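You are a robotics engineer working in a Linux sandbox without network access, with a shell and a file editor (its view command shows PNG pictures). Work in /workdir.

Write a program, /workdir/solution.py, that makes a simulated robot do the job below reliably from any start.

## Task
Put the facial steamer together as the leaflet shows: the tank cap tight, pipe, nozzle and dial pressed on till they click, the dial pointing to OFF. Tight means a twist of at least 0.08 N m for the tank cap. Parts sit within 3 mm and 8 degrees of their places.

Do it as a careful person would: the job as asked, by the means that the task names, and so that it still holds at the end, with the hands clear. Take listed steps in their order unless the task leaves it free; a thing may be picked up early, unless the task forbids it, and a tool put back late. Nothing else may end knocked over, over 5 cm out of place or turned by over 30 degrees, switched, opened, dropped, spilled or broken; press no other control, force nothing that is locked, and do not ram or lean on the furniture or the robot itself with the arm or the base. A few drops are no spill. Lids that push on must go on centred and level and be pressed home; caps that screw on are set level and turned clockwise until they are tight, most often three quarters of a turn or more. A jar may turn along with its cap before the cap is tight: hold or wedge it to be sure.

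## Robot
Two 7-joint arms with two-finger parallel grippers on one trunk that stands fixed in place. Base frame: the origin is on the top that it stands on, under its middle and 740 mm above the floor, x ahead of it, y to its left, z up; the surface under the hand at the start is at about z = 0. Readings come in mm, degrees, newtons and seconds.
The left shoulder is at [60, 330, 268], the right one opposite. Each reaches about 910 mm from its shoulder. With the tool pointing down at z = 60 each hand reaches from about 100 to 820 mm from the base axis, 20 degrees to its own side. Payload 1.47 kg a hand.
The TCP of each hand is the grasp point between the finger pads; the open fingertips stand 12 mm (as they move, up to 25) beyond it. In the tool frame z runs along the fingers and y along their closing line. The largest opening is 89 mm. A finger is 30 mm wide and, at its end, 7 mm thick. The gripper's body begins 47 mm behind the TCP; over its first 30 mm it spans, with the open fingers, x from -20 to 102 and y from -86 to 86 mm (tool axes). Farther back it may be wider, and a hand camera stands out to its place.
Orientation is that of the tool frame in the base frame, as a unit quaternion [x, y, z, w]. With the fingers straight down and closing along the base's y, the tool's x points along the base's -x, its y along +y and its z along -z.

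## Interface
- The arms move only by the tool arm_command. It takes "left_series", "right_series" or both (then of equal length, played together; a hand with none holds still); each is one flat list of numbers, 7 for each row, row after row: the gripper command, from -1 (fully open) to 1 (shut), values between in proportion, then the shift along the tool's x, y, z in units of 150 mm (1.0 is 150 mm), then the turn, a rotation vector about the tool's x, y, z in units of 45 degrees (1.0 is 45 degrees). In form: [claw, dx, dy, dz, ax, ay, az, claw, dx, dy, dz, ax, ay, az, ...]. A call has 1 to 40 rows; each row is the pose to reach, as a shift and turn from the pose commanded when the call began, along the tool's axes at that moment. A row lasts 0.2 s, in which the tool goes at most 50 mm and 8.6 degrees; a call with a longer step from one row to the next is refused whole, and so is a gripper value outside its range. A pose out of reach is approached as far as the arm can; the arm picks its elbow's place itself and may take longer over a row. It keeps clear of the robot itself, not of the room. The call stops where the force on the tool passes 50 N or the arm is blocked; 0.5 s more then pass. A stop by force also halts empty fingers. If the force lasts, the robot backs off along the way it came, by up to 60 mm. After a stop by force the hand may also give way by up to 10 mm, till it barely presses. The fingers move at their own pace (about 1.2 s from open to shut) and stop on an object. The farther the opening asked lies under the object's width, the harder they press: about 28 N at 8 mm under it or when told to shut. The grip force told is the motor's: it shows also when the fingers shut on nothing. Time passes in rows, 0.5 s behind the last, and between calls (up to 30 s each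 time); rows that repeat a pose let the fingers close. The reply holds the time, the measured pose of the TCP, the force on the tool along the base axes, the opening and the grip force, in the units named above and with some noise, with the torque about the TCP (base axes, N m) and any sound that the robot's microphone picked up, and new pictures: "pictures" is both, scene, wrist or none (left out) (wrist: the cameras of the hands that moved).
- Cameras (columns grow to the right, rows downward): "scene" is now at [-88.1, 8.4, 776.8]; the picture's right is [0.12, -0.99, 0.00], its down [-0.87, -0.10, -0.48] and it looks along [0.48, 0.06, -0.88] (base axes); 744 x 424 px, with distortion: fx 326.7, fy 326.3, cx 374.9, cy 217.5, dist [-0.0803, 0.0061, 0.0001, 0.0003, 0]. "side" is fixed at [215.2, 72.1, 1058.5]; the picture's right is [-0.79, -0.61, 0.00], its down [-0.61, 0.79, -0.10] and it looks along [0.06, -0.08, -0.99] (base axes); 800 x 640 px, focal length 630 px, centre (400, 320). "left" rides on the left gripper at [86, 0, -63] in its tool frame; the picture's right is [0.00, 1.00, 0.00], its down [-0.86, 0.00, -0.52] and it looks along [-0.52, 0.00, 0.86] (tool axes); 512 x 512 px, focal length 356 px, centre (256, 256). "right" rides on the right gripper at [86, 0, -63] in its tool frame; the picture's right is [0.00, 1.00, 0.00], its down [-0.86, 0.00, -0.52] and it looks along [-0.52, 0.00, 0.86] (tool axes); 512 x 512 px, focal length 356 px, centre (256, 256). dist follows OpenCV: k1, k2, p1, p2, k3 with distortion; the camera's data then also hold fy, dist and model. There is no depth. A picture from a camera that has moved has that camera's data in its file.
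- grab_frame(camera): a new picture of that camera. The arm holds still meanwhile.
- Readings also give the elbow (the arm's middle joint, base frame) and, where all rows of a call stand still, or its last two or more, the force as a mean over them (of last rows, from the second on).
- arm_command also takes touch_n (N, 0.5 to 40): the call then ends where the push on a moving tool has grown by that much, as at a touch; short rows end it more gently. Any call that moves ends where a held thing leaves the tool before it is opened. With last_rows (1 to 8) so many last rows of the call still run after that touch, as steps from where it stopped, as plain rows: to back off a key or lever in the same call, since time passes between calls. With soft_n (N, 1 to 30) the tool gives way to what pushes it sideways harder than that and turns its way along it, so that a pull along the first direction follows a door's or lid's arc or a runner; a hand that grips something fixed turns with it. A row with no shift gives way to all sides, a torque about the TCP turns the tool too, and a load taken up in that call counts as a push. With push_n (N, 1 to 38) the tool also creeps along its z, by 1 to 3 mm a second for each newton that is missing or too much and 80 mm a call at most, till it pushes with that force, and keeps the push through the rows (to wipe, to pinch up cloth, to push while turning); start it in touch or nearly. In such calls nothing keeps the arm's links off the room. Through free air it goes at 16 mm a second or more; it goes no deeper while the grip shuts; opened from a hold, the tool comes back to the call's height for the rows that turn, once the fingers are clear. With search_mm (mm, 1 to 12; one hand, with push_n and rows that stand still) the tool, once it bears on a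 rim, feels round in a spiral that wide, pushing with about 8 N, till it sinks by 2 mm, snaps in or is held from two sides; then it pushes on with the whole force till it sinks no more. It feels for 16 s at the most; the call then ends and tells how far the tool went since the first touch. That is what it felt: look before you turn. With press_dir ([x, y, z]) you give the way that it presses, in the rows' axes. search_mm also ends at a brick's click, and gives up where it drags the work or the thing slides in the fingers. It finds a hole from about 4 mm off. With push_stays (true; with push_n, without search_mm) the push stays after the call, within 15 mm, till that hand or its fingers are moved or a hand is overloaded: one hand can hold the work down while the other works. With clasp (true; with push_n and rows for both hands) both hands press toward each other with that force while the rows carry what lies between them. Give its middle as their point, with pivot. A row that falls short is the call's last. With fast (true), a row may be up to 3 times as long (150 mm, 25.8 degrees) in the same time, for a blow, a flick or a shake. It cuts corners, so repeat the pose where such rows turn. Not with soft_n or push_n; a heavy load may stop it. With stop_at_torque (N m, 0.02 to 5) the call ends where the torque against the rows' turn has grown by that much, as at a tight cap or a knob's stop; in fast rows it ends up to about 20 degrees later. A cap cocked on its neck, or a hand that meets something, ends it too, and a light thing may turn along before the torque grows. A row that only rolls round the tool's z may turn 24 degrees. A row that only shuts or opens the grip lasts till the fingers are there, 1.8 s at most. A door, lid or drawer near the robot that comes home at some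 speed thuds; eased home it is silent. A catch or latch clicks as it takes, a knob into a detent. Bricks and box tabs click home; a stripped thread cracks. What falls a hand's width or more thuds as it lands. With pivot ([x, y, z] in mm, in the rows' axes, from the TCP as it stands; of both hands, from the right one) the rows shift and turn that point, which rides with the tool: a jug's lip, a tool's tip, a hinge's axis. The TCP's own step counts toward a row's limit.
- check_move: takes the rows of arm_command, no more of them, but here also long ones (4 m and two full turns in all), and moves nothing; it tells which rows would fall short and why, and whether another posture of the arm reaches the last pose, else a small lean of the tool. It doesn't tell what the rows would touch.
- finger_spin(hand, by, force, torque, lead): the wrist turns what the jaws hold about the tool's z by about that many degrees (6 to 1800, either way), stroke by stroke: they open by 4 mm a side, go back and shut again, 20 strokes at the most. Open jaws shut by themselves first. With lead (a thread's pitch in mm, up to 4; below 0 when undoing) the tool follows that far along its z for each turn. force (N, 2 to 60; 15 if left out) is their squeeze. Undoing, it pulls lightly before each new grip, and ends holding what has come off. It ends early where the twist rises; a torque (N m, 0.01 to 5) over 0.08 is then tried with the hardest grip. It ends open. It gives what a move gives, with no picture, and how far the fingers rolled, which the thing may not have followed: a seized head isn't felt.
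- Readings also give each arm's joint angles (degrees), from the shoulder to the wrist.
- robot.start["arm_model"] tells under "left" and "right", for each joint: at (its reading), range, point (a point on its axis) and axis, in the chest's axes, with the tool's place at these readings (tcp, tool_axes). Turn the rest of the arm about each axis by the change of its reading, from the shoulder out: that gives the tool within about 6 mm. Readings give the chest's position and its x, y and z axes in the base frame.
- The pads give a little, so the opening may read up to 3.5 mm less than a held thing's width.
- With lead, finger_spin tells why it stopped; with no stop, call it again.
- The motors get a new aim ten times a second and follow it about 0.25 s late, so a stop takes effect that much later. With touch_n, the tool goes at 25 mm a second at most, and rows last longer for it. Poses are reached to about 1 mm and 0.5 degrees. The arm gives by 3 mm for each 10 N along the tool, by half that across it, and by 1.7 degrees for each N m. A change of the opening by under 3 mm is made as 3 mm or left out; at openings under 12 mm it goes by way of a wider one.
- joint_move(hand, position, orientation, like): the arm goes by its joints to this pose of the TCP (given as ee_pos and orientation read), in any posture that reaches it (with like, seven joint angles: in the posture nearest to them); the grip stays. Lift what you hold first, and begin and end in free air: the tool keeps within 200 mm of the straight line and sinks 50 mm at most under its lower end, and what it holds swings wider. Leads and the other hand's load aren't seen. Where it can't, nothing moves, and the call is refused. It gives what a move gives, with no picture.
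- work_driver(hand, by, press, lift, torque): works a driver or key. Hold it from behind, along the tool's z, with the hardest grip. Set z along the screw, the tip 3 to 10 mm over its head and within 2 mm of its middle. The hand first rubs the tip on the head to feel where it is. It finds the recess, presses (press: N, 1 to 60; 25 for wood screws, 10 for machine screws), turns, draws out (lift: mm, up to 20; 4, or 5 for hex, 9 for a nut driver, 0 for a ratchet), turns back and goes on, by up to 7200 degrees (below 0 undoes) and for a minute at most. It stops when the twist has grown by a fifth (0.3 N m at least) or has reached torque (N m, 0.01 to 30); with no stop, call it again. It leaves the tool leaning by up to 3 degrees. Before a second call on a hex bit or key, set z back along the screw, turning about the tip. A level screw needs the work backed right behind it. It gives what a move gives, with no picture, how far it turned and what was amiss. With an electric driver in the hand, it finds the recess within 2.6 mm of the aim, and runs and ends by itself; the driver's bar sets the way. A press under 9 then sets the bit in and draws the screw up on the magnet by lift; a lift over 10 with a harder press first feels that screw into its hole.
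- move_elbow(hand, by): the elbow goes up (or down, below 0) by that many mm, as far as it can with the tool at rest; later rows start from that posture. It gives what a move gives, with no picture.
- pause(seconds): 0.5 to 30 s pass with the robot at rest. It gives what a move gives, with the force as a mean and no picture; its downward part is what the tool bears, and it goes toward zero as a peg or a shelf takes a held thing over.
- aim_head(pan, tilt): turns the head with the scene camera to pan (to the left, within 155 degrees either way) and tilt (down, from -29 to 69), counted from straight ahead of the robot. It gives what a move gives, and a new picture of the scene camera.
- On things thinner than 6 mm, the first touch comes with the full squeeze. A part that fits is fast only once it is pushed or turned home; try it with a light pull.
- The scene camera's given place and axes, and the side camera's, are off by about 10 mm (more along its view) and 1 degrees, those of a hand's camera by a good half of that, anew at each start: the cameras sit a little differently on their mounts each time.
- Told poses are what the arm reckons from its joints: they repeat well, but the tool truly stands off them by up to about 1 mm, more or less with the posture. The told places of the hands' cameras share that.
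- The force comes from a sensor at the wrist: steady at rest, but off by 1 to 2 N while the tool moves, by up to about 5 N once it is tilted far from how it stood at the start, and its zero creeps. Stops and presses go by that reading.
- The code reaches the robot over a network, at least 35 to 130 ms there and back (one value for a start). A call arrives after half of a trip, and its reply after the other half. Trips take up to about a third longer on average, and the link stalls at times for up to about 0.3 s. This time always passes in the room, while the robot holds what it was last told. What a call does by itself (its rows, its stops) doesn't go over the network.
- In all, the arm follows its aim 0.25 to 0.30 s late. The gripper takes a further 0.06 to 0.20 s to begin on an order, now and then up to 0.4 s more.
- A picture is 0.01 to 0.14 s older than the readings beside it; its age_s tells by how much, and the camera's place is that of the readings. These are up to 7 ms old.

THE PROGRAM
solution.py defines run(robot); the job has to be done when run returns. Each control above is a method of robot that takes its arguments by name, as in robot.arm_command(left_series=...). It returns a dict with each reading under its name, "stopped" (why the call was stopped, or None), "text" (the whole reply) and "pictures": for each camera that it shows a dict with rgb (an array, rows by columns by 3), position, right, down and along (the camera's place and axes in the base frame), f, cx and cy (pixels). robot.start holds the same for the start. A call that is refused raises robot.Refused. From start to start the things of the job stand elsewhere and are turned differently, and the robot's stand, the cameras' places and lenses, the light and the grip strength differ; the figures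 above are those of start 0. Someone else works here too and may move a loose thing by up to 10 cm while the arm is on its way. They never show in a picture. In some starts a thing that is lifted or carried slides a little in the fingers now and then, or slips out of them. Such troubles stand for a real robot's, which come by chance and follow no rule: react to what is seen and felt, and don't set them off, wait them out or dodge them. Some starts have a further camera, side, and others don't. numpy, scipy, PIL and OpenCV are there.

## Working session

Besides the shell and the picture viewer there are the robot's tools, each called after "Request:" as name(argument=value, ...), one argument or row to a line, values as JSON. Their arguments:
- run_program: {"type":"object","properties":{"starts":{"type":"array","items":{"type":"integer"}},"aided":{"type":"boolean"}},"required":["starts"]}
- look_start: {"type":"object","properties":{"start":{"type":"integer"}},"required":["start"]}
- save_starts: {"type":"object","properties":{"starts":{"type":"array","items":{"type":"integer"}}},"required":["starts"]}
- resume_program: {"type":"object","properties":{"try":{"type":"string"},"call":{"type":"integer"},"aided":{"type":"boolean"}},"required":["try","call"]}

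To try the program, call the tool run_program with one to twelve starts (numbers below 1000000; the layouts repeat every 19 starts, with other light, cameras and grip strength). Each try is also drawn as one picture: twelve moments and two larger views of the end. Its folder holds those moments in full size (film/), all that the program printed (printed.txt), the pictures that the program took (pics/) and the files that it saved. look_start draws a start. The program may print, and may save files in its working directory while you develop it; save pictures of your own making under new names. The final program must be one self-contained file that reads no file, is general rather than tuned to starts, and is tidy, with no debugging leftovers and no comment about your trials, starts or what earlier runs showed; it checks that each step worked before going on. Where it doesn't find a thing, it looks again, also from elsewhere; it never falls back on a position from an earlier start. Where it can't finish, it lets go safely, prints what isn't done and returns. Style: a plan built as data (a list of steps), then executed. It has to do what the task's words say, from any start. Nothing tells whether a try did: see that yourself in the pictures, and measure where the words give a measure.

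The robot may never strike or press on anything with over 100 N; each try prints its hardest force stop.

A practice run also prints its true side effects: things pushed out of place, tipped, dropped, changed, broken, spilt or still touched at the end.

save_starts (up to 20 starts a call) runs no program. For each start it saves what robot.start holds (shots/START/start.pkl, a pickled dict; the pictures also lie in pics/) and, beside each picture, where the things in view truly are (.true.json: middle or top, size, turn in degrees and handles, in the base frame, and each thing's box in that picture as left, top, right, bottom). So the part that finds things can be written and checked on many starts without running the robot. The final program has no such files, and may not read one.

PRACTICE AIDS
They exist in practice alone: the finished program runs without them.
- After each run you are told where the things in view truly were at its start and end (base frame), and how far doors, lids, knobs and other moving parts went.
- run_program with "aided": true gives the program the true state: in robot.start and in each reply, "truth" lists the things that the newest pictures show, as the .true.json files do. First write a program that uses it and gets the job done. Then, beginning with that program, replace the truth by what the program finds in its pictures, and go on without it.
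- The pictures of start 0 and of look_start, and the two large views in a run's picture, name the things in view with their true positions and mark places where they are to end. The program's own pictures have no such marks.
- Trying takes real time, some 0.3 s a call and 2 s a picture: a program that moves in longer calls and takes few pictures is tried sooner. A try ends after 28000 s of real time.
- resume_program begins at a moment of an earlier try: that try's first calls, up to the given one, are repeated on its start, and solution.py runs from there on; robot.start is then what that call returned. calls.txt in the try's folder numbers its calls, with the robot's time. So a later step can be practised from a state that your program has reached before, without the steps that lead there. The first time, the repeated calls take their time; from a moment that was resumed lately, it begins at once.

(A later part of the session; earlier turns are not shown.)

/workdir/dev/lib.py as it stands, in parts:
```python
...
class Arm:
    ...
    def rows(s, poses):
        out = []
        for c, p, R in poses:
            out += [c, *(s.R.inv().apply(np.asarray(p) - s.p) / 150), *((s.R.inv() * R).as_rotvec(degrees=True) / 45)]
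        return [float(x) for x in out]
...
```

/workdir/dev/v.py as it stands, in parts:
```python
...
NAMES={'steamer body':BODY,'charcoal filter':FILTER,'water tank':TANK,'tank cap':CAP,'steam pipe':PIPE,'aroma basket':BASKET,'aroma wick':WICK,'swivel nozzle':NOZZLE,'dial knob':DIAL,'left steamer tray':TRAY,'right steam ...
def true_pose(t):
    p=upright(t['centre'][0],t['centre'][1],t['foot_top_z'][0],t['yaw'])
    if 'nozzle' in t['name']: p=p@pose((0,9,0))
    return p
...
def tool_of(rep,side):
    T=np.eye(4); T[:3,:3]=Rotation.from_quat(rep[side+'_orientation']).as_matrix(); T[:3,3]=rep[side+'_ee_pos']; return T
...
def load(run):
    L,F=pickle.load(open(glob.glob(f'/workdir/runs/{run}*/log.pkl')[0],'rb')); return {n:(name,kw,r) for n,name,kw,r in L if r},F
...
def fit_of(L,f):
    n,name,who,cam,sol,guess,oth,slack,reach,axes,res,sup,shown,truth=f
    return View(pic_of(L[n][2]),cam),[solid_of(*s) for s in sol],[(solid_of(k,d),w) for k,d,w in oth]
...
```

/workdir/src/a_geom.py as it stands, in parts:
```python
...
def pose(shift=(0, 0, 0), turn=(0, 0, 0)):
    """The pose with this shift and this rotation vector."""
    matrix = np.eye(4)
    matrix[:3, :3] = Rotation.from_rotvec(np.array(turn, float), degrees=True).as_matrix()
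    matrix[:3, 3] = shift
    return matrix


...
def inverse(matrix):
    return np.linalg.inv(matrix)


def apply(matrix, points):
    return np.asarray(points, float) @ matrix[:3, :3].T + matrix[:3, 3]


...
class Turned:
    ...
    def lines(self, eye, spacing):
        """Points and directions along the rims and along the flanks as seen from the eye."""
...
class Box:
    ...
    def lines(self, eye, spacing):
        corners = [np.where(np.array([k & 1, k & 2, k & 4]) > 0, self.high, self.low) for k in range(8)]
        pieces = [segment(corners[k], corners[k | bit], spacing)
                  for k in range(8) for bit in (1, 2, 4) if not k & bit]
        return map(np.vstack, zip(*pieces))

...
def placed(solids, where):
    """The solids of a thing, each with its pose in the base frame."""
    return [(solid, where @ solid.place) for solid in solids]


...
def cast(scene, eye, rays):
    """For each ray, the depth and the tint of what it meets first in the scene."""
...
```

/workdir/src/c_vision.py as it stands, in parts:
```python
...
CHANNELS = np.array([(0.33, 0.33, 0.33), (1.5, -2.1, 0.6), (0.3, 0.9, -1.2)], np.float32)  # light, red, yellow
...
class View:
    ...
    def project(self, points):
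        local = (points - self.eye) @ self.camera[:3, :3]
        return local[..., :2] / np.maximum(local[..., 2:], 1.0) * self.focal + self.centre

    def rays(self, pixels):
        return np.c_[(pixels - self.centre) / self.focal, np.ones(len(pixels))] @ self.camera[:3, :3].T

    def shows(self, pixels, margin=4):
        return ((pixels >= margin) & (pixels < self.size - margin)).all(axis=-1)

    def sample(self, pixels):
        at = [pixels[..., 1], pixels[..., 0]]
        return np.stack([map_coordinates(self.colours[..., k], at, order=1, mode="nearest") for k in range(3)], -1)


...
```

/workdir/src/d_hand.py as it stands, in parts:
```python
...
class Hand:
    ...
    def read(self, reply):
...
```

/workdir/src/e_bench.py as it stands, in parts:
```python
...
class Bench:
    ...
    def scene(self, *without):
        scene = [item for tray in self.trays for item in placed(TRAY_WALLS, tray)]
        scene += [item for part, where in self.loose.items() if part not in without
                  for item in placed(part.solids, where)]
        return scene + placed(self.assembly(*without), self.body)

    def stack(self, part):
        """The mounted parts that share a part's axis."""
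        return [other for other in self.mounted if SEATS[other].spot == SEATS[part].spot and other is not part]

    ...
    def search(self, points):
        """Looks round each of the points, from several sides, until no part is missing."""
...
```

```bash
cd /workdir && cat dev/build.py dev/wrap.py dev/v.py dev/h_drop.py
```

```text
"""build.py final | [until=N] [resume=RUN:step.action[:call]] [hook=file]"""
import sys,glob,pickle,ast
src=''.join(open(f).read() for f in sorted(glob.glob('/workdir/src/*.py')))
o=dict(a.split('=') for a in sys.argv[1:] if '=' in a)
if 'final' not in sys.argv:
    res=None
    if 'resume' in o:
        run,ij,*c=o['resume'].split(':'); i,j=map(int,ij.split('.'))
        st=pickle.load(open(glob.glob(f'/workdir/runs/{run}*/states.pkl')[0],'rb'))
        k=[k for k in st if k[:2]==(i,j) and (not c or k[2]==int(c[0]))][0]; res=(k[2],i,j,st[k]); print('resume at call',k[2])
    src+='\n_RESUME=%r\n_UNTIL=%d\n_PAD=%d\n_HOOK=None\n'%(res,int(o.get('until',99)),int(o.get('pad',0)))+open('/workdir/dev/wrap.py').read()
    if 'hook' in o: src+=open(o['hook']).read()
ast.parse(src); open('/workdir/solution.py','w').write(src)
print(len(src.splitlines()),'lines')


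# ---- DEV WRAPPER ----
import sys as _sys, pickle as _pk, time as _time, traceback as _tb
np.set_printoptions(precision=1, suppress=True, linewidth=220)
_NAMES={'steamer body':BODY,'charcoal filter':FILTER,'water tank':TANK,'tank cap':CAP,'steam pipe':PIPE,'aroma basket':BASKET,'aroma wick':WICK,'swivel nozzle':NOZZLE,'dial knob':DIAL}
_BY={t.name:t for t in _NAMES.values()}
_TRUTH={}; _LOG=[]; _FITS=[]; _STATES={}; _P=[None]
def _tpose(t):
    p=upright(t['centre'][0],t['centre'][1],t['foot_top_z'][0],t['yaw'])
    return p@pose((0,9,0)) if 'nozzle' in t['name'] else p
def _who(skip=2):
    f=_sys._getframe(skip); o=[]
    while f and f.f_code.co_name not in('run','_run'):
        n=f.f_code.co_name
        if not n.startswith(('_','<')) and n not in('play','call','carry_out'): o.append(n)
        f=f.f_back
    return '>'.join(reversed(o))
class _Proxy:
    def __init__(s,robot): s.r=robot; s.n=_RESUME[0] if _RESUME else 0; s.start=robot.start; s.Refused=robot.Refused; s.keep('start',{},robot.start); s.bench=None
    def keep(s,name,kw,rep):
        for t in rep.get('truth') or []:
            if t['name'] in _NAMES: _TRUTH[_NAMES[t['name']]]=t
        r=dict(rep); r['pictures']={k:{**p,'rgb':cv2.imencode('.png',np.asarray(p['rgb']),[16,1])[1]} for k,p in (rep.get('pictures') or {}).items()}
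        _LOG.append((s.n,name,kw,r))
    def __getattr__(s,name):
        def call(**kw):
            try: rep=getattr(s.r,name)(**kw)
            except s.Refused as e:
                print('   REFUSED',name,_who(),str(e)[:200]); _LOG.append((s.n,name,kw,None)); raise
            s.n+=1
            s.keep(name,kw,rep)
            if name=='check_move':
                if 'short' in rep['text']: print('   check',_who(),rep['text'][:110])
                elif not _STATES.get('okay'): _STATES['okay']=1; print('   check ok text:',rep['text'][:200])
                return rep
            side=next((k[:-7] for k in kw if k.endswith('_series')),kw.get('camera',kw.get('hand')))
            if side in('left','right'):
                T=pose(rep[side+'_ee_pos'],Rotation.from_quat(rep[side+'_orientation']).as_rotvec(degrees=True))
                extra=[l[:130] for l in rep['text'].split('\n') if not l.startswith(('left','right','chest','head','t:'))]
                if kw.get('pictures'): print('%d LOOK %s %s %s'%(s.n,side[0],_who(),T[:3,3]))
                else: print('%d t%.0f %s %s %s yaw%.0f j7 %.0f F%s T%s w%.1f'%(s.n,rep['t'],side[0],_who(),T[:3,3],yaw_of(T),rep[side+'_joint angles'][6],np.array(rep.get(side+'_mean force',rep[side+'_force'])),rep[side+'_ft_torque'],rep[side+'_width']),{k:v for k,v in kw.items() if k in('push_n','search_mm')} or '',extra or '')
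            else: print(s.n,name,kw)
            return rep
        return call
_refine=refine
def refine(view,solids,guess,others,slack,reach=5.0,axes=ORIGIN):
    r=_refine(view,solids,guess,others,slack,reach,axes)
    th=next((t for t in _NAMES.values() if t.solids is solids),BODY if solids[0] is BODY.solids[0] else None)
    who=_who().split('>')[-3:]
    e=''
    if th in _TRUTH:
        g=_tpose(_TRUTH[th]); e='err%s'%(r.pose-g)[:3,3]+(' %.1f'%wrap(bearing(r.pose[:,0])-bearing(g[:,0])) if th.period or th is DIAL else '')+(' TILT%d'%_TRUTH[th]['tilt'] if _TRUTH[th]['tilt'] else '')
    print('      fit %s %s %.2f/%.2f at%s moved%s %s'%(th.name if th else solids[0].tint,'>'.join(who),r.support,r.shown,r.pose[:3,3],(r.pose-guess)[:3,3],e))
    _FITS.append((_P[0].n,th and th.name,who,view.camera,[(type(s).__name__,vars(s)) for s in solids],guess,[(type(s).__name__,vars(s),w) for s,w in others],slack,reach,axes,r.pose,r.support,r.shown,_TRUTH.get(th)))
    return r
_solve=solve_mount
def solve_mount(shots,mount):
    m,b,s=_solve(shots,mount); d=inverse(mount)@m
    print('   MOUNT',d[:3,3],turn_of(d).round(2).tolist(),'support %.2f'%s,'body err',(b-_tpose(_TRUTH[BODY]))[:2,3] if BODY in _TRUTH else b[:2,3])
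    return m,b,s
_mark=mark_offset
def mark_offset(view,dial):
    m=_mark(view,dial)
    print('      mark',m if m is None else 'dial yaw %.1f'%wrap(bearing(dial[:,0])+m),'true',_TRUTH.get(DIAL,{}).get('yaw'))
    return m
def _plain(v):
    if isinstance(v,Thing): return ('thing',v.name)
    if isinstance(v,Hand): return ('hand',v.side)
    if isinstance(v,np.ndarray): return ('array',v.tolist())
    if isinstance(v,dict): return ('dict',[(_plain(k),_plain(x)) for k,x in v.items()])
    if isinstance(v,(list,set)): return (type(v).__name__,[_plain(x) for x in v])
    return ('raw',v.item() if isinstance(v,np.generic) else v)
def _unplain(v,b):
    k,x=v
    return {'thing':lambda:_BY[x],'hand':lambda:b.hands[x=='right'],'array':lambda:np.array(x),'dict':lambda:{_unplain(p,b):_unplain(q,b) for p,q in x},'list':lambda:[_unplain(p,b) for p in x],'set':lambda:{_unplain(p,b) for p in x},'raw':lambda:x}[k]()
def _state(b): return [{k:_plain(v) for k,v in vars(o).items() if k not in('robot','hands')} for o in (b,*b.hands)]
def _restore(b,st):
    for o,d in zip((b,*b.hands),st):
        for k,v in d.items(): setattr(o,k,_unplain(v,b))
_init=Bench.__init__
def _init2(b,robot):
    _init(b,robot); robot.bench=b
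    if _RESUME: _restore(b,_RESUME[3])
Bench.__init__=_init2
def _traced(i,j,f):
    def _g(bench,part):
        _STATES[i,j,_P[0].n]=_state(bench)
        print('== step %d.%d %s %s (call %d, cpu %.0f)'%(i,j,f.__name__,part.name,_P[0].n,_time.process_time()))
        if _TRUTH.get(part): print('      truth',_TRUTH[part]['centre'],_TRUTH[part]['yaw'],_TRUTH[part]['tilt'],_TRUTH[part]['foot_top_z'])
        return f(bench,part)
    return _g
PLAN[:]=[Step(s.aim,s.part,tuple(_traced(i,j,f) for j,f in enumerate(s.actions) if not _RESUME or (i,j)>=_RESUME[1:3])) for i,s in enumerate(PLAN) if (not _RESUME or i>=_RESUME[1]) and i<=_UNTIL]
_run=run
def run(robot):
    _P[0]=p=_Proxy(robot)
    try:
        if _HOOK: _HOOK(p)
        else: _run(p)
    except Exception: print(_tb.format_exc()[-1500:])
    finally:
        _pk.dump((_LOG,_FITS),open('log.pkl','wb')); _pk.dump(_STATES,open('states.pkl','wb'))
        print('END calls',p.n,'cpu %.0f'%_time.process_time())
        if _PAD: print(' '*2600)
        if _PAD: print('TROUBLES',_TROUBLES)
_TROUBLES=[]
def _tinit(self,*a):
    Exception.__init__(self,*a); _TROUBLES.append((_P[0].n,a[0])); print('!! TROUBLE',a[0])
Trouble.__init__=_tinit
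import sys, pickle, time, json, glob
for f in sorted(glob.glob('/workdir/src/[a-z]_*.py')): exec(open(f).read())
np.set_printoptions(precision=1, suppress=True, linewidth=200)
NAMES={'steamer body':BODY,'charcoal filter':FILTER,'water tank':TANK,'tank cap':CAP,'steam pipe':PIPE,'aroma basket':BASKET,'aroma wick':WICK,'swivel nozzle':NOZZLE,'dial knob':DIAL,'left steamer tray':TRAY,'right steamer tray':TRAY}
def true_pose(t):
    p=upright(t['centre'][0],t['centre'][1],t['foot_top_z'][0],t['yaw'])
    if 'nozzle' in t['name']: p=p@pose((0,9,0))
    return p
def grid(c,reach,step,z):
    a=np.arange(-reach,reach+.1,step); return np.array([(c[0]+x,c[1]+y,z) for x in a for y in a])
def rests_of(thing,step):
    n=max(1,math.ceil(thing.period/math.degrees(step/min(thing.radius*1.2,60 if thing is BODY else 999))/1.5))
    return [upright(0,0,0,k*thing.period/n) for k in range(n)]
def draw(view,rgb,items,S=2,gamma=.7):
    im=cv2.resize(np.clip(255*(np.asarray(rgb)[:,:,::-1]/255)**gamma,0,255).astype(np.uint8),None,fx=S,fy=S,interpolation=cv2.INTER_CUBIC)
    for solids,where,others in items:
        m=Match(view,solids,where,others,3.)
        for u,o,c,r,tol in zip(view.project(apply(where,m.shape.points)),m.offsets,m.clearness,m.shape.rim,m.tolerance):
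            good=abs(o)<tol and c>.5
            cv2.circle(im,tuple(int(x) for x in np.round((u+.5)*S-.5)),1,((0,255,0) if r else (255,255,0)) if good else ((0,0,255) if r else (255,0,255)),-1)
    return im
def rgb_of(view): return np.clip(view.colours@np.linalg.inv(CHANNELS.T),0,255)
def tool_of(rep,side):
    T=np.eye(4); T[:3,:3]=Rotation.from_quat(rep[side+'_orientation']).as_matrix(); T[:3,3]=rep[side+'_ee_pos']; return T
def wrist_of(rep,side):
    W=told_camera(rep['pictures'][side]); W[:3,3]=rep[side+'_ee_pos']; return W
def own(rep,side): return placed(finger_solids(rep[side+'_width']),tool_of(rep,side))
def load(run):
    L,F=pickle.load(open(glob.glob(f'/workdir/runs/{run}*/log.pkl')[0],'rb')); return {n:(name,kw,r) for n,name,kw,r in L if r},F
def pic_of(rep):
    p=dict(next(iter(rep['pictures'].values()))); p['rgb']=cv2.imdecode(p['rgb'],1); return p
def solid_of(kind,d):
    o=object.__new__(globals()[kind]); vars(o).update(d); return o
BY={t.name:t for t in NAMES.values()}
def fit_of(L,f):
    n,name,who,cam,sol,guess,oth,slack,reach,axes,res,sup,shown,truth=f
    return View(pic_of(L[n][2]),cam),[solid_of(*s) for s in sol],[(solid_of(k,d),w) for k,d,w in oth]
def crop(v,solids,where,others,size=260,half=None,h=None,dots=True,gamma=.7):
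    P=np.vstack([apply(w,list(s.lines(apply(inverse(w),v.eye),5))[0]) for s,w in placed(solids,where)]); u=v.project(P); c=(u.min(0)+u.max(0))/2; half=half or (u.max(0)-u.min(0)).max()*.62
    S=size/2/half; M=np.array([[-S,0,size/2+S*c[0]],[0,-S,size/2+S*c[1]]])
    im=cv2.warpAffine(np.clip(255*(rgb_of(v)[:,:,::-1]/255)**gamma,0,255).astype(np.uint8),M,(size,size),flags=cv2.INTER_CUBIC)
    if dots:
        m=Match(v,solids,where,others,3.)
        for q,o,cl,r,tol in zip(v.project(apply(where,m.shape.points))@M[:,:2].T+M[:,2],m.offsets,m.clearness,m.shape.rim,m.tolerance):
            good=abs(o)<tol and cl>.5
            cv2.circle(im,tuple(int(x) for x in np.round(q)),1,((0,255,0) if r else (255,255,0)) if good else ((0,0,255) if r else (255,0,255)),-1)
    return im
def sheet(ims,cols,f='/workdir/dev/a.png'):
    ims=ims+[ims[0]*0]*(-len(ims)%cols); cv2.imwrite(f,np.vstack([np.hstack(ims[k:k+cols]) for k in range(0,len(ims),cols)]))
def label(im,t): cv2.putText(im,t,(3,12),0,.42,(0,0,0),3); cv2.putText(im,t,(3,12),0,.42,(0,255,255),1); return im

def _HOOK(p):
    b=Bench(p); find_body(b,None)
    try: find_parts(b,None)
    except Trouble: pass
    rng=np.random.default_rng(int(abs(p.start['left_ee_pos'][0])*10))
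    for part in (FILTER,TANK,CAP,DIAL,PIPE,BASKET,WICK,NOZZLE):
        try:
            b.loose={q:_tpose(_TRUTH[q]) for q in PARTS if q in _TRUTH and _TRUTH[q]['tilt']<3}
            if part not in b.loose: print('DROP skip',part.name,_TRUTH.get(part)); continue
            take(b,part); h=b.hand
            home,_=seat_approach(b,part).cheapest(seated(b,part,inverse(h.held)))
            if home is None: home=seated(b,part,inverse(h.held))[0]
            top=shifted(h.tool,UP*(min(295,160+h.hang())-h.tool[2,3])); goal=shifted(home,UP*(top[2,3]-home[2,3]))
            u=rng.uniform(-.6,.8)
            if u>0: h.move(top); rows=h.route(h.aim,goal); k=int(u*len(rows))
            else: rows=h.route(h.aim,top); k=int(-u/.6*len(rows))
            rows=rows+rows[-1:]*3
            ser=np.array(h.series(rows)[h.side+'_series']).reshape(-1,7); h.opening=part.width+FINGER_ROOM
            ser[max(k-1,0):,0]=1-2*h.opening/FULL_OPENING
            h.part=None; rep=p.arm_command(**{h.side+'_series':ser.ravel().tolist()}); h.read(rep); h.aim=h.tool
            at=(rows[k]@h.held)[:3,3]; p.pause(seconds=4)
            b.overlook(at*(1,1,0),LOOKOUT); p.grab_frame(camera='scene')
            t=_TRUTH[part]; print('DROP',part.name,'from',at,'->',t['centre'],'yaw',t['yaw'],'tilt',t['tilt'],t['foot_top_z'],'dist %.0f'%np.linalg.norm(at[:2]-t['centre'][:2]))
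            c=np.array(t['centre'])
            for z,w in ((LOOKOUT,60),(200,0),(200,-70)):
                b.overlook(c,z,w)
        except Trouble as e:
            b.hand.part=None; b.hand.set_opening(60); b.hand.rise(280)
    for q in PARTS: t=_TRUTH[q]; print('FINAL',q.name,t['centre'],t['yaw'],t['tilt'],t['foot_top_z'])
```

```bash
cd /workdir && ls runs | tail -30 && cp -r src src_v1 && cat > dev/t6.py <<'EOF'
exec(open('/workdir/dev/v.py').read())
np.set_printoptions(precision=2)
def inner(v,solids,where,others):
    P=np.vstack([apply(w,list(s.lines(apply(inverse(w),v.eye),5))[0]) for s,w in placed(solids,where)]); u=v.project(P)
    g=np.stack(np.meshgrid(*[np.linspace(a,b,16) for a,b in zip(u.min(0),u.max(0))]),-1).reshape(-1,2); g=g[v.shows(g)]
    if not len(g): return {}
    d,t=cast(placed(solids,where),v.eye,v.rays(g)); do=cast(others,v.eye,v.rays(g))[0]
    c=v.sample(g)@np.linalg.inv(CHANNELS.T)
    return {k:np.median(c[(t==k)&(d<do)],0) for k in set(t) if k and ((t==k)&(d<do)).sum()>5}
out={}
for run in sorted(glob.glob('/workdir/runs/021_*'))+sorted(glob.glob('/workdir/runs/023_*')):
    run=run.split('/')[-1]
    L,F=pickle.load(open(f'/workdir/runs/{run}/log.pkl','rb')); L={n:(name,kw,r) for n,name,kw,r in L if r}
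    white={}; rows=[]
    seen={}
    for f in F:
        n,name,who,cam,sol,guess,oth,slack,reach,axes,res,sup,shown,truth=f
        if truth is None or sup<.5 or shown<.5 or not L[n][2]['pictures']: continue
        side=next(iter(L[n][2]['pictures']))
        if side=='scene' or 'see_held' in who: continue
        good=np.linalg.norm((res-true_pose(truth))[:3,3])<(20 if name=='body' else 5)
        seen[name,good,side]=seen.get((name,good,side),0)+1
        if seen[name,good,side]>(4 if good else 10): continue
        v,s,o=fit_of(L,f); c=inner(v,s,res,o)
        if name=='body':
            if 'white' in c and good: white.setdefault(side,[]).append(c['white'])
        else: rows.append((name,good,side,sup,c))
    print(run,{k:np.round(np.array(w)[:,1]).tolist()+[np.round(np.median(w,0)).tolist()] for k,w in white.items()})
    for name,good,side,sup,c in rows:
        w=np.median(white[side],0)
        for k,x in c.items(): out.setdefault((name,k,good),[]).append(np.r_[x/w,sup])
pickle.dump(out,open('/workdir/dev/col.pkl','wb'))
for k in sorted(out):
    a=np.array(out[k]); m=a[:,:3].mean(1); ch=a[:,:3]/m[:,None]
    print(k,len(a),'light',np.percentile(m,[0,10,50,90,100]),'chroma',np.median(ch,0),'min',ch.min(0),'max',ch.max(0),'sup',np.percentile(a[:,3],[0,50,100]))
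EOF
python dev/t6.py
```

```text
010_start3
011_start3
012_start3
013_start3
014_start3
015_start3
016_start3
017_start3
018_start3
019_start3
020_start3
021_start0
021_start1
021_start10
021_start11
021_start13
021_start14
021_start16
021_start2
021_start4
021_start5
021_start6
021_start9
022_start11
023_start11
023_start12
023_start15
023_start18
023_start7
023_start8
021_start0 {'left': [193.0, 194.0, 161.0, 130.0, [186.0, 177.0, 165.0]], 'right': [163.0, 163.0, 129.0, 178.0, [161.0, 163.0, 160.0]]}
021_start1 {'right': [158.0, 160.0, 158.0, 185.0, [162.0, 159.0, 153.0]]}
021_start10 {'right': [113.0, 112.0, 102.0, 99.0, [115.0, 107.0, 97.0]]}
021_start11 {}
021_start13 {'right': [156.0, 155.0, 157.0, 115.0, [158.0, 156.0, 148.0]]}
021_start14 {'left': [188.0, 188.0, 131.0, 131.0, [171.0, 159.0, 144.0]], 'right': [177.0, 176.0, 146.0, 200.0, [181.0, 176.0, 163.0]]}
021_start16 {'left': [175.0, 210.0, 173.0, 173.0, [173.0, 174.0, 178.0]], 'right': [181.0, 181.0, 176.0, 217.0, [188.0, 181.0, 175.0]]}
021_start2 {'left': [187.0, 187.0, 154.0, 155.0, [178.0, 171.0, 158.0]], 'right': [176.0, 176.0, 177.0, 188.0, [189.0, 177.0, 156.0]]}
021_start4 {'left': [150.0, 151.0, 130.0, 131.0, [147.0, 140.0, 129.0]], 'right': [152.0, 152.0, 152.0, 176.0, [160.0, 152.0, 140.0]]}
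021_start5 {'left': [176.0, 176.0, 120.0, 120.0, [162.0, 148.0, 133.0]], 'right': [158.0, 158.0, 181.0, 181.0, [180.0, 170.0, 161.0]]}
021_start6 {'left': [189.0, 189.0, 189.0, 165.0, [197.0, 189.0, 177.0]], 'right': [146.0, 146.0, 146.0, 165.0, [145.0, 146.0, 140.0]]}
021_start9 {'right': [162.0, 161.0, 147.0, 120.0, [163.0, 154.0, 145.0]]}
023_start11 {'right': [115.0, 115.0, 107.0, 86.0, [111.0, 111.0, 99.0]]}
023_start12 {'right': [160.0, 160.0, 137.0, 163.0, [163.0, 160.0, 149.0]]}
023_start15 {'left': [202.0, 201.0, 202.0, 162.0, [200.0, 202.0, 188.0]], 'right': [198.0, 198.0, 197.0, 224.0, [205.0, 198.0, 186.0]]}
023_start18 {'right': [170.0, 172.0, 175.0, 175.0, [173.0, 173.0, 167.0]]}
023_start7 {'left': [138.0, 138.0, 138.0, 127.0, [145.0, 138.0, 128.0]], 'right': [155.0, 155.0, 150.0, 167.0, [166.0, 155.0, 144.0]]}
023_start8 {'left': [195.0, 195.0, 143.0, 143.0, [184.0, 169.0, 152.0]], 'right': [146.0, 146.0, 173.0, 138.0, [157.0, 146.0, 134.0]]}
('basket', np.str_('green'), np.True_) 61 light [0.15 0.2  0.31 0.53 0.57] chroma [0.84 1.27 0.92] min [0.76 1.14 0.86] max [0.89 1.38 0.98] sup [0.73 0.93 0.99]
('cap', np.str_('white'), np.True_) 63 light [0.36 0.84 1.08 1.29 1.49] chroma [0.99 1.   1.01] min [0.96 0.99 1.  ] max [1.   1.02 1.04] sup [0.76 0.86 0.95]
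('dial', np.str_('pink'), np.False_) 11 light [0.4  0.5  0.82 0.99 1.07] chroma [1.15 0.91 0.94] min [1.1  0.86 0.93] max [1.2  0.93 0.98] sup [0.51 0.53 0.92]
('dial', np.str_('pink'), np.True_) 72 light [0.16 0.52 0.82 1.16 1.42] chroma [1.17 0.9  0.94] min [1.06 0.85 0.79] max [1.35 0.95 0.99] sup [0.79 0.91 1.  ]
('filter', np.str_('dark'), np.False_) 20 light [0.06 0.08 0.15 0.29 0.65] chroma [1.   1.02 0.92] min [0.7  0.94 0.45] max [1.43 1.44 1.03] sup [0.5  0.57 0.73]
('filter', np.str_('dark'), np.True_) 53 light [0.06 0.07 0.17 0.36 0.42] chroma [0.97 0.99 1.03] min [0.88 0.98 0.89] max [1.1  1.04 1.13] sup [0.54 0.96 0.99]
('nozzle', np.str_('pink'), np.True_) 65 light [0.26 0.35 0.47 0.61 0.66] chroma [1.23 0.89 0.88] min [1.07 0.86 0.82] max [1.31 0.95 0.98] sup [0.56 0.74 0.86]
('pipe', np.str_('pink'), np.True_) 58 light [0.18 0.22 0.4  0.6  0.63] chroma [1.22 0.89 0.89] min [1.1  0.83 0.74] max [1.35 0.97 0.98] sup [0.52 0.81 0.91]
('pipe', np.str_('white'), np.True_) 58 light [0.25 0.32 0.43 0.49 0.56] chroma [1.05 1.01 0.94] min [1.   0.99 0.9 ] max [1.08 1.03 0.98] sup [0.52 0.81 0.91]
('tank', np.str_('blue'), np.False_) 2 light [0.47 0.48 0.5  0.53 0.53] chroma [0.64 0.95 1.41] min [0.63 0.94 1.4 ] max [0.65 0.96 1.41] sup [0.6  0.62 0.65]
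('tank', np.str_('blue'), np.True_) 61 light [0.31 0.33 0.41 0.6  0.75] chroma [0.68 0.97 1.33] min [0.64 0.94 1.3 ] max [0.74 1.03 1.4 ] sup [0.58 0.71 0.88]
('wick', np.str_('yellow'), np.False_) 9 light [0.34 0.36 0.48 0.56 0.6 ] chroma [1.23 1.23 0.56] min [1.2  1.03 0.53] max [1.36 1.25 0.7 ] sup [0.54 0.61 0.7 ]
('wick', np.str_('yellow'), np.True_) 64 light [0.17 0.24 0.3  0.4  0.9 ] chroma [1.46 1.12 0.42] min [1.34 1.09 0.27] max [1.57 1.2  0.57] sup [0.67 1.   1.  ]
```

```bash
cd /workdir && grep -h "^DROP\|^FINAL" runs/023_*/printed.txt | grep DROP | cut -c1-150; python - <<'EOF'
import pickle
d=pickle.load(open('/workdir/shots/11/start.pkl','rb'))
print(d['arm_model']['right'])
EOF
```

```text
DROP filter from [248.1 -84.9 165. ] -> [281.0, -157.0, 8.0] yaw -174.0 tilt 90 [-1.0, 17.0] dist 79
DROP tank from [235.1  70.9  55.6] -> [234.0, 72.0, 53.0] yaw -87.0 tilt 0 [4.0, 102.0] dist 2
DROP dial from [255.1 -74.1 165.6] -> [265.0, -47.0, 13.0] yaw -131.0 tilt 0 [4.0, 21.0] dist 29
DROP pipe from [ 281.6 -500.   165.2] -> [177.0, -424.0, 26.0] yaw -131.0 tilt 94 [-3.0, 56.0] dist 129
DROP nozzle from [ 260.  -441.6  165.1] -> [252.0, -469.0, 41.0] yaw -65.0 tilt 0 [4.0, 78.0] dist 29
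DROP tank from [240.9   7.8 165.1] -> [171.0, -18.0, 36.0] yaw -22.0 tilt 82 [-2.0, 75.0] dist 74
DROP dial from [218.5 -64.4 165. ] -> [229.0, -14.0, 13.0] yaw 139.0 tilt 180 [4.0, 21.0] dist 51
DROP pipe from [ 304.4 -385.4  165. ] -> [313.0, -347.0, 18.0] yaw 50.0 tilt 86 [-12.0, 49.0] dist 39
DROP basket from [ 232.5 -294.5  165.2] -> [172.0, -338.0, 13.0] yaw 4.0 tilt 75 [-10.0, 36.0] dist 75
DROP wick from [ 258.5 -359.6  165. ] -> [208.0, -358.0, 6.0] yaw -85.0 tilt 90 [0.0, 12.0] dist 50
DROP nozzle from [ 237.7 -484.1   92. ] -> [235.0, -485.0, 41.0] yaw -70.0 tilt 0 [4.0, 78.0] dist 3
DROP filter from [287.1 184.5 165. ] -> [279.0, 192.0, 8.0] yaw 0.0 tilt 90 [0.0, 16.0] dist 11
DROP cap from [224.6 241.3 165. ] -> [272.0, 228.0, 13.0] yaw -125.0 tilt 180 [4.0, 21.0] dist 49
DROP pipe from [ 301.1 -330.7   91.9] -> [295.0, -332.0, 54.0] yaw -84.0 tilt 0 [4.0, 104.0] dist 6
DROP basket from [ 220.9 -178.    55.7] -> [254.0, -207.0, 18.0] yaw -175.0 tilt 180 [4.0, 32.0] dist 44
DROP wick from [296.7 -88.  165. ] -> [324.0, -115.0, 6.0] yaw -104.0 tilt 90 [-1.0, 13.0] dist 38
DROP nozzle from [ 292.6 -246.3   92. ] -> [291.0, -248.0, 41.0] yaw -64.0 tilt 0 [4.0, 78.0] dist 2
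DROP filter from [244.3  57.6  92.1] -> [231.0, 30.0, 12.0] yaw -31.0 tilt 90 [1.0, 23.0] dist 31
DROP tank from [244.1  85.  165. ] -> [209.0, 144.0, 30.0] yaw -150.0 tilt 90 [-6.0, 67.0] dist 69
DROP cap from [174.7  -8.1  92.1] -> [174.0, -7.0, 13.0] yaw -94.0 tilt 0 [4.0, 21.0] dist 1
DROP pipe from [ 288.6 -572.2   92.1] -> [338.0, -626.0, 25.0] yaw -160.0 tilt 100 [-11.0, 61.0] dist 73
DROP basket from [ 193.  -427.5  165.2] -> [232.0, -501.0, 17.0] yaw -12.0 tilt 75 [-6.0, 40.0] dist 83
DROP wick from [ 244.4 -424.9  128.5] -> [211.0, -425.0, 10.0] yaw -89.0 tilt 90 [2.0, 18.0] dist 33
DROP nozzle from [ 285.5 -352.8  165. ] -> [342.0, -368.0, 19.0] yaw -169.0 tilt 90 [-6.0, 43.0] dist 58
DROP filter from [318.6 187.8 165. ] -> [606.0, 180.0, 11.0] yaw -95.0 tilt 90 [0.0, 22.0] dist 288
DROP tank from [284.  371.7  91.8] -> [287.0, 372.0, 53.0] yaw -88.0 tilt 0 [4.0, 102.0] dist 3
DROP cap from [234.2 230.  165. ] -> [66.0, 198.0, 9.0] yaw -59.0 tilt 180 [0.0, 17.0] dist 171
DROP dial from [294.5 246.5  55.6] -> [302.0, 253.0, 16.0] yaw 132.0 tilt 90 [1.0, 31.0] dist 10
DROP pipe from [ 311.8 -297.7  165.1] -> [300.0, -324.0, 54.0] yaw -86.0 tilt 0 [4.0, 104.0] dist 29
DROP basket from [260.7 -67.7 165. ] -> [85.0, -61.0, 13.0] yaw -72.0 tilt 75 [-10.0, 36.0] dist 176
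DROP wick from [ 288.8 -206.1  165. ] -> [287.0, -205.0, 23.0] yaw -95.0 tilt 0 [4.0, 41.0] dist 2
DROP filter from [310.3 276.9 164.9] -> [246.0, 357.0, 12.0] yaw -141.0 tilt 90 [1.0, 23.0] dist 103
DROP tank from [290.1 372.6  91.8] -> [287.0, 372.0, 53.0] yaw -88.0 tilt 0 [4.0, 102.0] dist 3
DROP cap from [242.3 226.4 165.1] -> [548.0, 730.0, 18.0] yaw -86.0 tilt 90 [-7.0, 43.0] dist 589
DROP dial from [301.  246.7  55.5] -> [301.0, 247.0, 13.0] yaw -151.0 tilt 0 [4.0, 21.0] dist 0
DROP pipe from [ 349.6 -183.3  165. ] -> [438.0, -78.0, 18.0] yaw -161.0 tilt 86 [-13.0, 49.0] dist 137
DROP basket from [ 235.7 -153.4  165.1] -> [59.0, -408.0, 13.0] yaw 167.0 tilt 76 [-8.0, 33.0] dist 310
DROP wick from [ 290.8 -173.9  165. ] -> [293.0, -176.0, 23.0] yaw -93.0 tilt 0 [4.0, 41.0] dist 3
DROP nozzle from [ 308.4 -216.   165.1] -> [278.0, -277.0, 23.0] yaw -91.0 tilt 90 [-2.0, 47.0] dist 68
{'at': [-88.71, -14.76, -0.1, 124.26, -0.08, 70.69, 91.2], 'range': [[-175.0, 175.0], [-116.0, 118.0], [-175.0, 175.0], [-3.0, 181.0], [-175.0, 175.0], [-95.0, 178.0], [-175.0, 175.0]], 'point': [[60.0, -330.0, 0.0], [60.0, -330.0, 0.0], [58.3, -255.4, 283.4], [59.4, -306.1, 296.7], [66.7, -654.8, 255.5], [66.7, -654.8, 255.5], [68.2, -730.5, 158.2]], 'axis': [[0.0, 0.0, 1.0], [0.9997, 0.0226, 0.0], [-0.0058, 0.2547, 0.967], [0.9998, 0.0208, 0.0005], [0.0198, -0.9424, -0.3338], [0.9998, 0.0213, -0.0008], [-0.0008, 0.0032, -1.0]], 'slides': [False, False, False, False, False, False, False], 'tcp': [68.1, -730.0, 8.4], 'tool_axes': [[-1.0, -0.0004, 0.0008], [-0.0003, 1.0, 0.0032], [-0.0008, 0.0032, -1.0]]}
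```

```bash
cd /workdir && cat > dev/t7.py <<'EOF'
exec(open('/workdir/dev/v.py').read())
import re,collections
rows=[]
for run in sorted(glob.glob('/workdir/runs/021_*'))+sorted(glob.glob('/workdir/runs/023_*')):
    L,F=pickle.load(open(f'{run}/log.pkl','rb')); last=None
    for n,name,kw,r in L:
        if r is None: continue
        if name=='check_move':
            side=next(k[:-7] for k in kw if k.endswith('_series')); ser=np.array(kw[side+'_series']).reshape(-1,7)
            T0=tool_of(last,side); P=[T0@pose(s[1:4]*150,s[4:]*45) for s in ser]
            m=re.search(r'row (\d+): ([^;)]*)',r['text'])
            S=np.array([60,330 if side=='left' else -330,268.])
            def d(T):
                v=T[:3,3]-247*T[:3,2]-S; a=v@T[:3,2]; return math.hypot(a,math.sqrt(max(v@v-a*a,0))-76)
            if m: T=P[int(m[1])-1]; rows.append((m[2][:60],d(T),np.linalg.norm(T[:2,3]-S[:2]),T[2,3],run[-11:],n))
            else: T=min(P,key=d); rows.append(('ok',d(T),np.linalg.norm(T[:2,3]-S[:2]),T[2,3],run[-11:],n))
        elif 'left_ee_pos' in r: last=r
g=collections.defaultdict(list)
for r in rows: g[r[0]].append(r[1:4])
for k,a in g.items(): a=np.array(a); print(k,len(a),'d',np.percentile(a[:,0],[0,5,25,50,95,100]),'r',np.percentile(a[:,1],[0,50,100]),'z',np.percentile(a[:,2],[0,50,100]))
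print(sorted([(round(r[1]),round(r[2]),round(r[3]),r[4]) for r in rows if r[0]=='ok'])[:25])
for s in range(19):
    T=json.load(open(glob.glob(f'/workdir/shots/{s}/pics/*scene.true.json')[0])) if glob.glob(f'/workdir/shots/{s}/pics/*scene.true.json') else None
    al={}
    for f in glob.glob(f'/workdir/shots/{s}/**/*.true.json',recursive=True):
        t=json.load(open(f)); t=t if isinstance(t,list) else t.get('things',t)
        for x in t: al[x['name']]=x
    print(s,' '.join('%s(%d,%d,%d)'%(k.split()[-1] if 'tray' not in k else k[0]+'T',v['centre'][0],v['centre'][1],v['yaw']) for k,v in al.items() if any(w in k for w in('tray','body','tank','dial','leaf'))), 'other:',[k for k in al if k not in NAMES and 'leaf' not in k])
EOF
python dev/t7.py
```

```text
ok 1011 d [100.9 155.7 209.2 274.4 387.7 555.3] r [139.  295.4 550.5] z [ 30.9 175.  331. ]
the arm would meet the robot's body 264 d [ 57.5  77.2 134.1 199.3 330.4 435.1] r [109.7 205.5 445.9] z [ 34.3 161.6 295. ]
joint 2, 7 at its end (1 is at the shoulder 42 d [183.2 202.7 203.8 207.8 226.6 308.6] r [220.  229.  324.2] z [ 76.7 164.8 254.6]
joint 2, 4 at its end (1 is at the shoulder 60 d [65.7 67.1 69.5 82.1 89.4 91.8] r [139.5 153.3 241.8] z [36.9 47.9 78.6]
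the arm is stretched 14 d [653.1 653.6 657.1 666.4 688.7 689.4] r [627.1 629.3 697.5] z [255.  257.3 295.1]
joint 4, 7 at its end (1 is at the shoulder 3 d [67.1 69.3 78.2 89.3 89.3 89.3] r [139.5 161.4 161.4] z [47.2 48.2 48.2]
the arm would meet the other arm 2 d [555.6 561.  582.7 609.9 658.7 664.1] r [560.1 636.  711.9] z [213.4 254.2 295.1]
[(101, 173, 48, '021_start10'), (103, 164, 74, '023_start18'), (105, 243, 37, '021_start16'), (106, 243, 37, '/021_start4'), (107, 143, 49, '023_start12'), (108, 243, 37, '/021_start5'), (111, 157, 78, '021_start13'), (111, 157, 79, '021_start13'), (111, 187, 33, '/021_start4'), (111, 187, 34, '/023_start7'), (112, 187, 34, '023_start15'), (113, 177, 74, '023_start12'), (113, 187, 34, '/021_start5'), (113, 187, 34, '021_start16'), (114, 177, 75, '023_start12'), (116, 191, 34, '/023_start8'), (119, 181, 77, '/021_start4'), (122, 157, 50, '021_start13'), (123, 245, 36, '/021_start4'), (123, 245, 36, '021_start16'), (124, 245, 37, '/021_start5'), (127, 245, 37, '021_start16'), (128, 245, 37, '/021_start4'), (129, 165, 50, '023_start18'), (130, 202, 55, '023_start12')]
0 body(299,13,-78) tank(335,322,-90) cap(275,192,-90) knob(345,197,-150) leaflet(590,-49,-77) rT(293,-262,-95) lT(305,277,-90) other: ['honey stock carton', 'olive stock carton']
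1 body(180,-160,-90) tank(235,122,-90) cap(175,-8,-90) knob(245,-3,-150) leaflet(488,-223,-103) lT(205,77,-90) rT(210,-523,-84) other: ['honey stock carton']
2 body(299,24,-91) tank(335,322,-90) cap(275,192,-90) knob(345,197,-150) leaflet(608,-7,-98) lT(305,277,-90) rT(323,-302,-76) other: ['honey stock carton']
3 body(246,41,-90) tank(285,372,-90) cap(225,242,-90) knob(295,247,-150) leaflet(540,-33,-85) lT(255,327,-90) rT(243,-279,-92) other: ['honey stock carton']
4 body(259,73,-109) tank(285,372,-90) cap(225,242,-90) knob(295,247,-150) leaflet(522,-5,-105) rT(249,-253,-88) lT(255,327,-90) other: ['olive stock carton']
5 body(246,73,-89) tank(285,372,-90) cap(225,242,-90) knob(295,247,-150) leaflet(532,-8,-84) lT(255,327,-90) rT(270,-272,-76) other: ['olive stock carton', 'honey stock carton']
6 body(323,16,-106) tank(335,322,-90) cap(275,192,-90) knob(345,197,-150) leaflet(598,-49,-90) lT(305,277,-90) rT(299,-281,-96) other: []
7 body(259,54,-112) tank(285,372,-90) cap(225,242,-90) knob(295,247,-150) leaflet(545,-30,-84) lT(255,327,-90) rT(243,-282,-94) other: ['honey stock carton']
8 body(260,65,-100) tank(290,373,-90) cap(230,243,-90) knob(300,248,-150) leaflet(547,69,-85) rT(267,-260,-79) lT(260,328,-90) other: ['olive stock carton']
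9 body(207,-193,-73) tank(235,122,-90) cap(175,-8,-90) knob(245,-3,-150) leaflet(481,-267,-100) lT(205,77,-90) rT(204,-524,-93) other: ['honey stock carton']
10 body(214,-241,-90) tank(235,72,-90) cap(175,-58,-90) knob(245,-53,-150) lT(205,27,-90) rT(211,-541,-85) leaflet(490,-324,-99) other: ['honey stock carton']
11 body(204,-244,-78) tank(235,72,-90) cap(175,-58,-90) knob(245,-53,-150) rT(194,-522,-89) lT(205,27,-90) leaflet(470,-279,-101) other: ['honey stock carton']
12 body(193,-178,-83) tank(235,122,-90) cap(175,-8,-90) knob(245,-3,-150) leaflet(481,-194,-96) rT(203,-494,-90) lT(205,77,-90) other: ['honey stock carton']
13 body(193,-203,-88) tank(238,122,-91) cap(177,-7,-91) knob(247,-3,-151) leaflet(508,-239,-86) lT(208,77,-91) rT(208,-521,-81) other: ['honey stock carton']
14 body(308,23,-78) tank(335,322,-90) cap(275,192,-90) knob(345,197,-150) leaflet(564,-81,-91) rT(318,-286,-80) lT(305,277,-90) other: ['honey stock carton', 'olive stock carton']
15 body(238,81,-88) tank(285,372,-90) cap(225,242,-90) knob(295,247,-150) leaflet(558,21,-105) lT(255,327,-90) rT(259,-259,-84) other: ['honey stock carton']
16 body(265,82,-92) tank(285,372,-90) cap(225,242,-90) knob(295,247,-150) leaflet(531,-4,-77) lT(255,327,-90) rT(263,-268,-82) other: []
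17 body(266,65,-86) tank(285,372,-90) cap(225,242,-90) knob(295,247,-150) leaflet(531,67,-76) rT(247,-254,-92) lT(255,327,-90) other: ['olive stock carton']
18 body(205,-201,-81) tank(235,122,-90) cap(175,-8,-90) knob(245,-3,-150) leaflet(497,-242,-89) rT(231,-513,-71) lT(205,77,-90) other: ['honey stock carton']
```

```bash
cd /workdir && ls shots/11 shots/11/pics shots/10/pics; ls runs/021_start10 runs/021_start10/film | head -30
```

```text
shots/10/pics:
000_left.json
000_left.png
000_left.true.json
000_right.json
000_right.png
000_right.true.json
000_scene.json
000_scene.png
000_scene.true.json
000_side.json
000_side.png
000_side.true.json

shots/11:
pics
start.pkl

shots/11/pics:
000_left.json
000_left.png
000_left.true.json
000_right.json
000_right.png
000_right.true.json
000_scene.json
000_scene.png
000_scene.true.json
000_side.json
000_side.png
000_side.true.json
runs/021_start10:
calls.txt
film
film.png
log.pkl
pics
printed.txt
solution.py
states.pkl

runs/021_start10/film:
00_0s.png
01_23s.png
02_50s.png
03_87s.png
04_112s.png
05_140s.png
06_185s.png
07_230s.png
08_288s.png
09_357s.png
10_441s.png
11_521s.png
```

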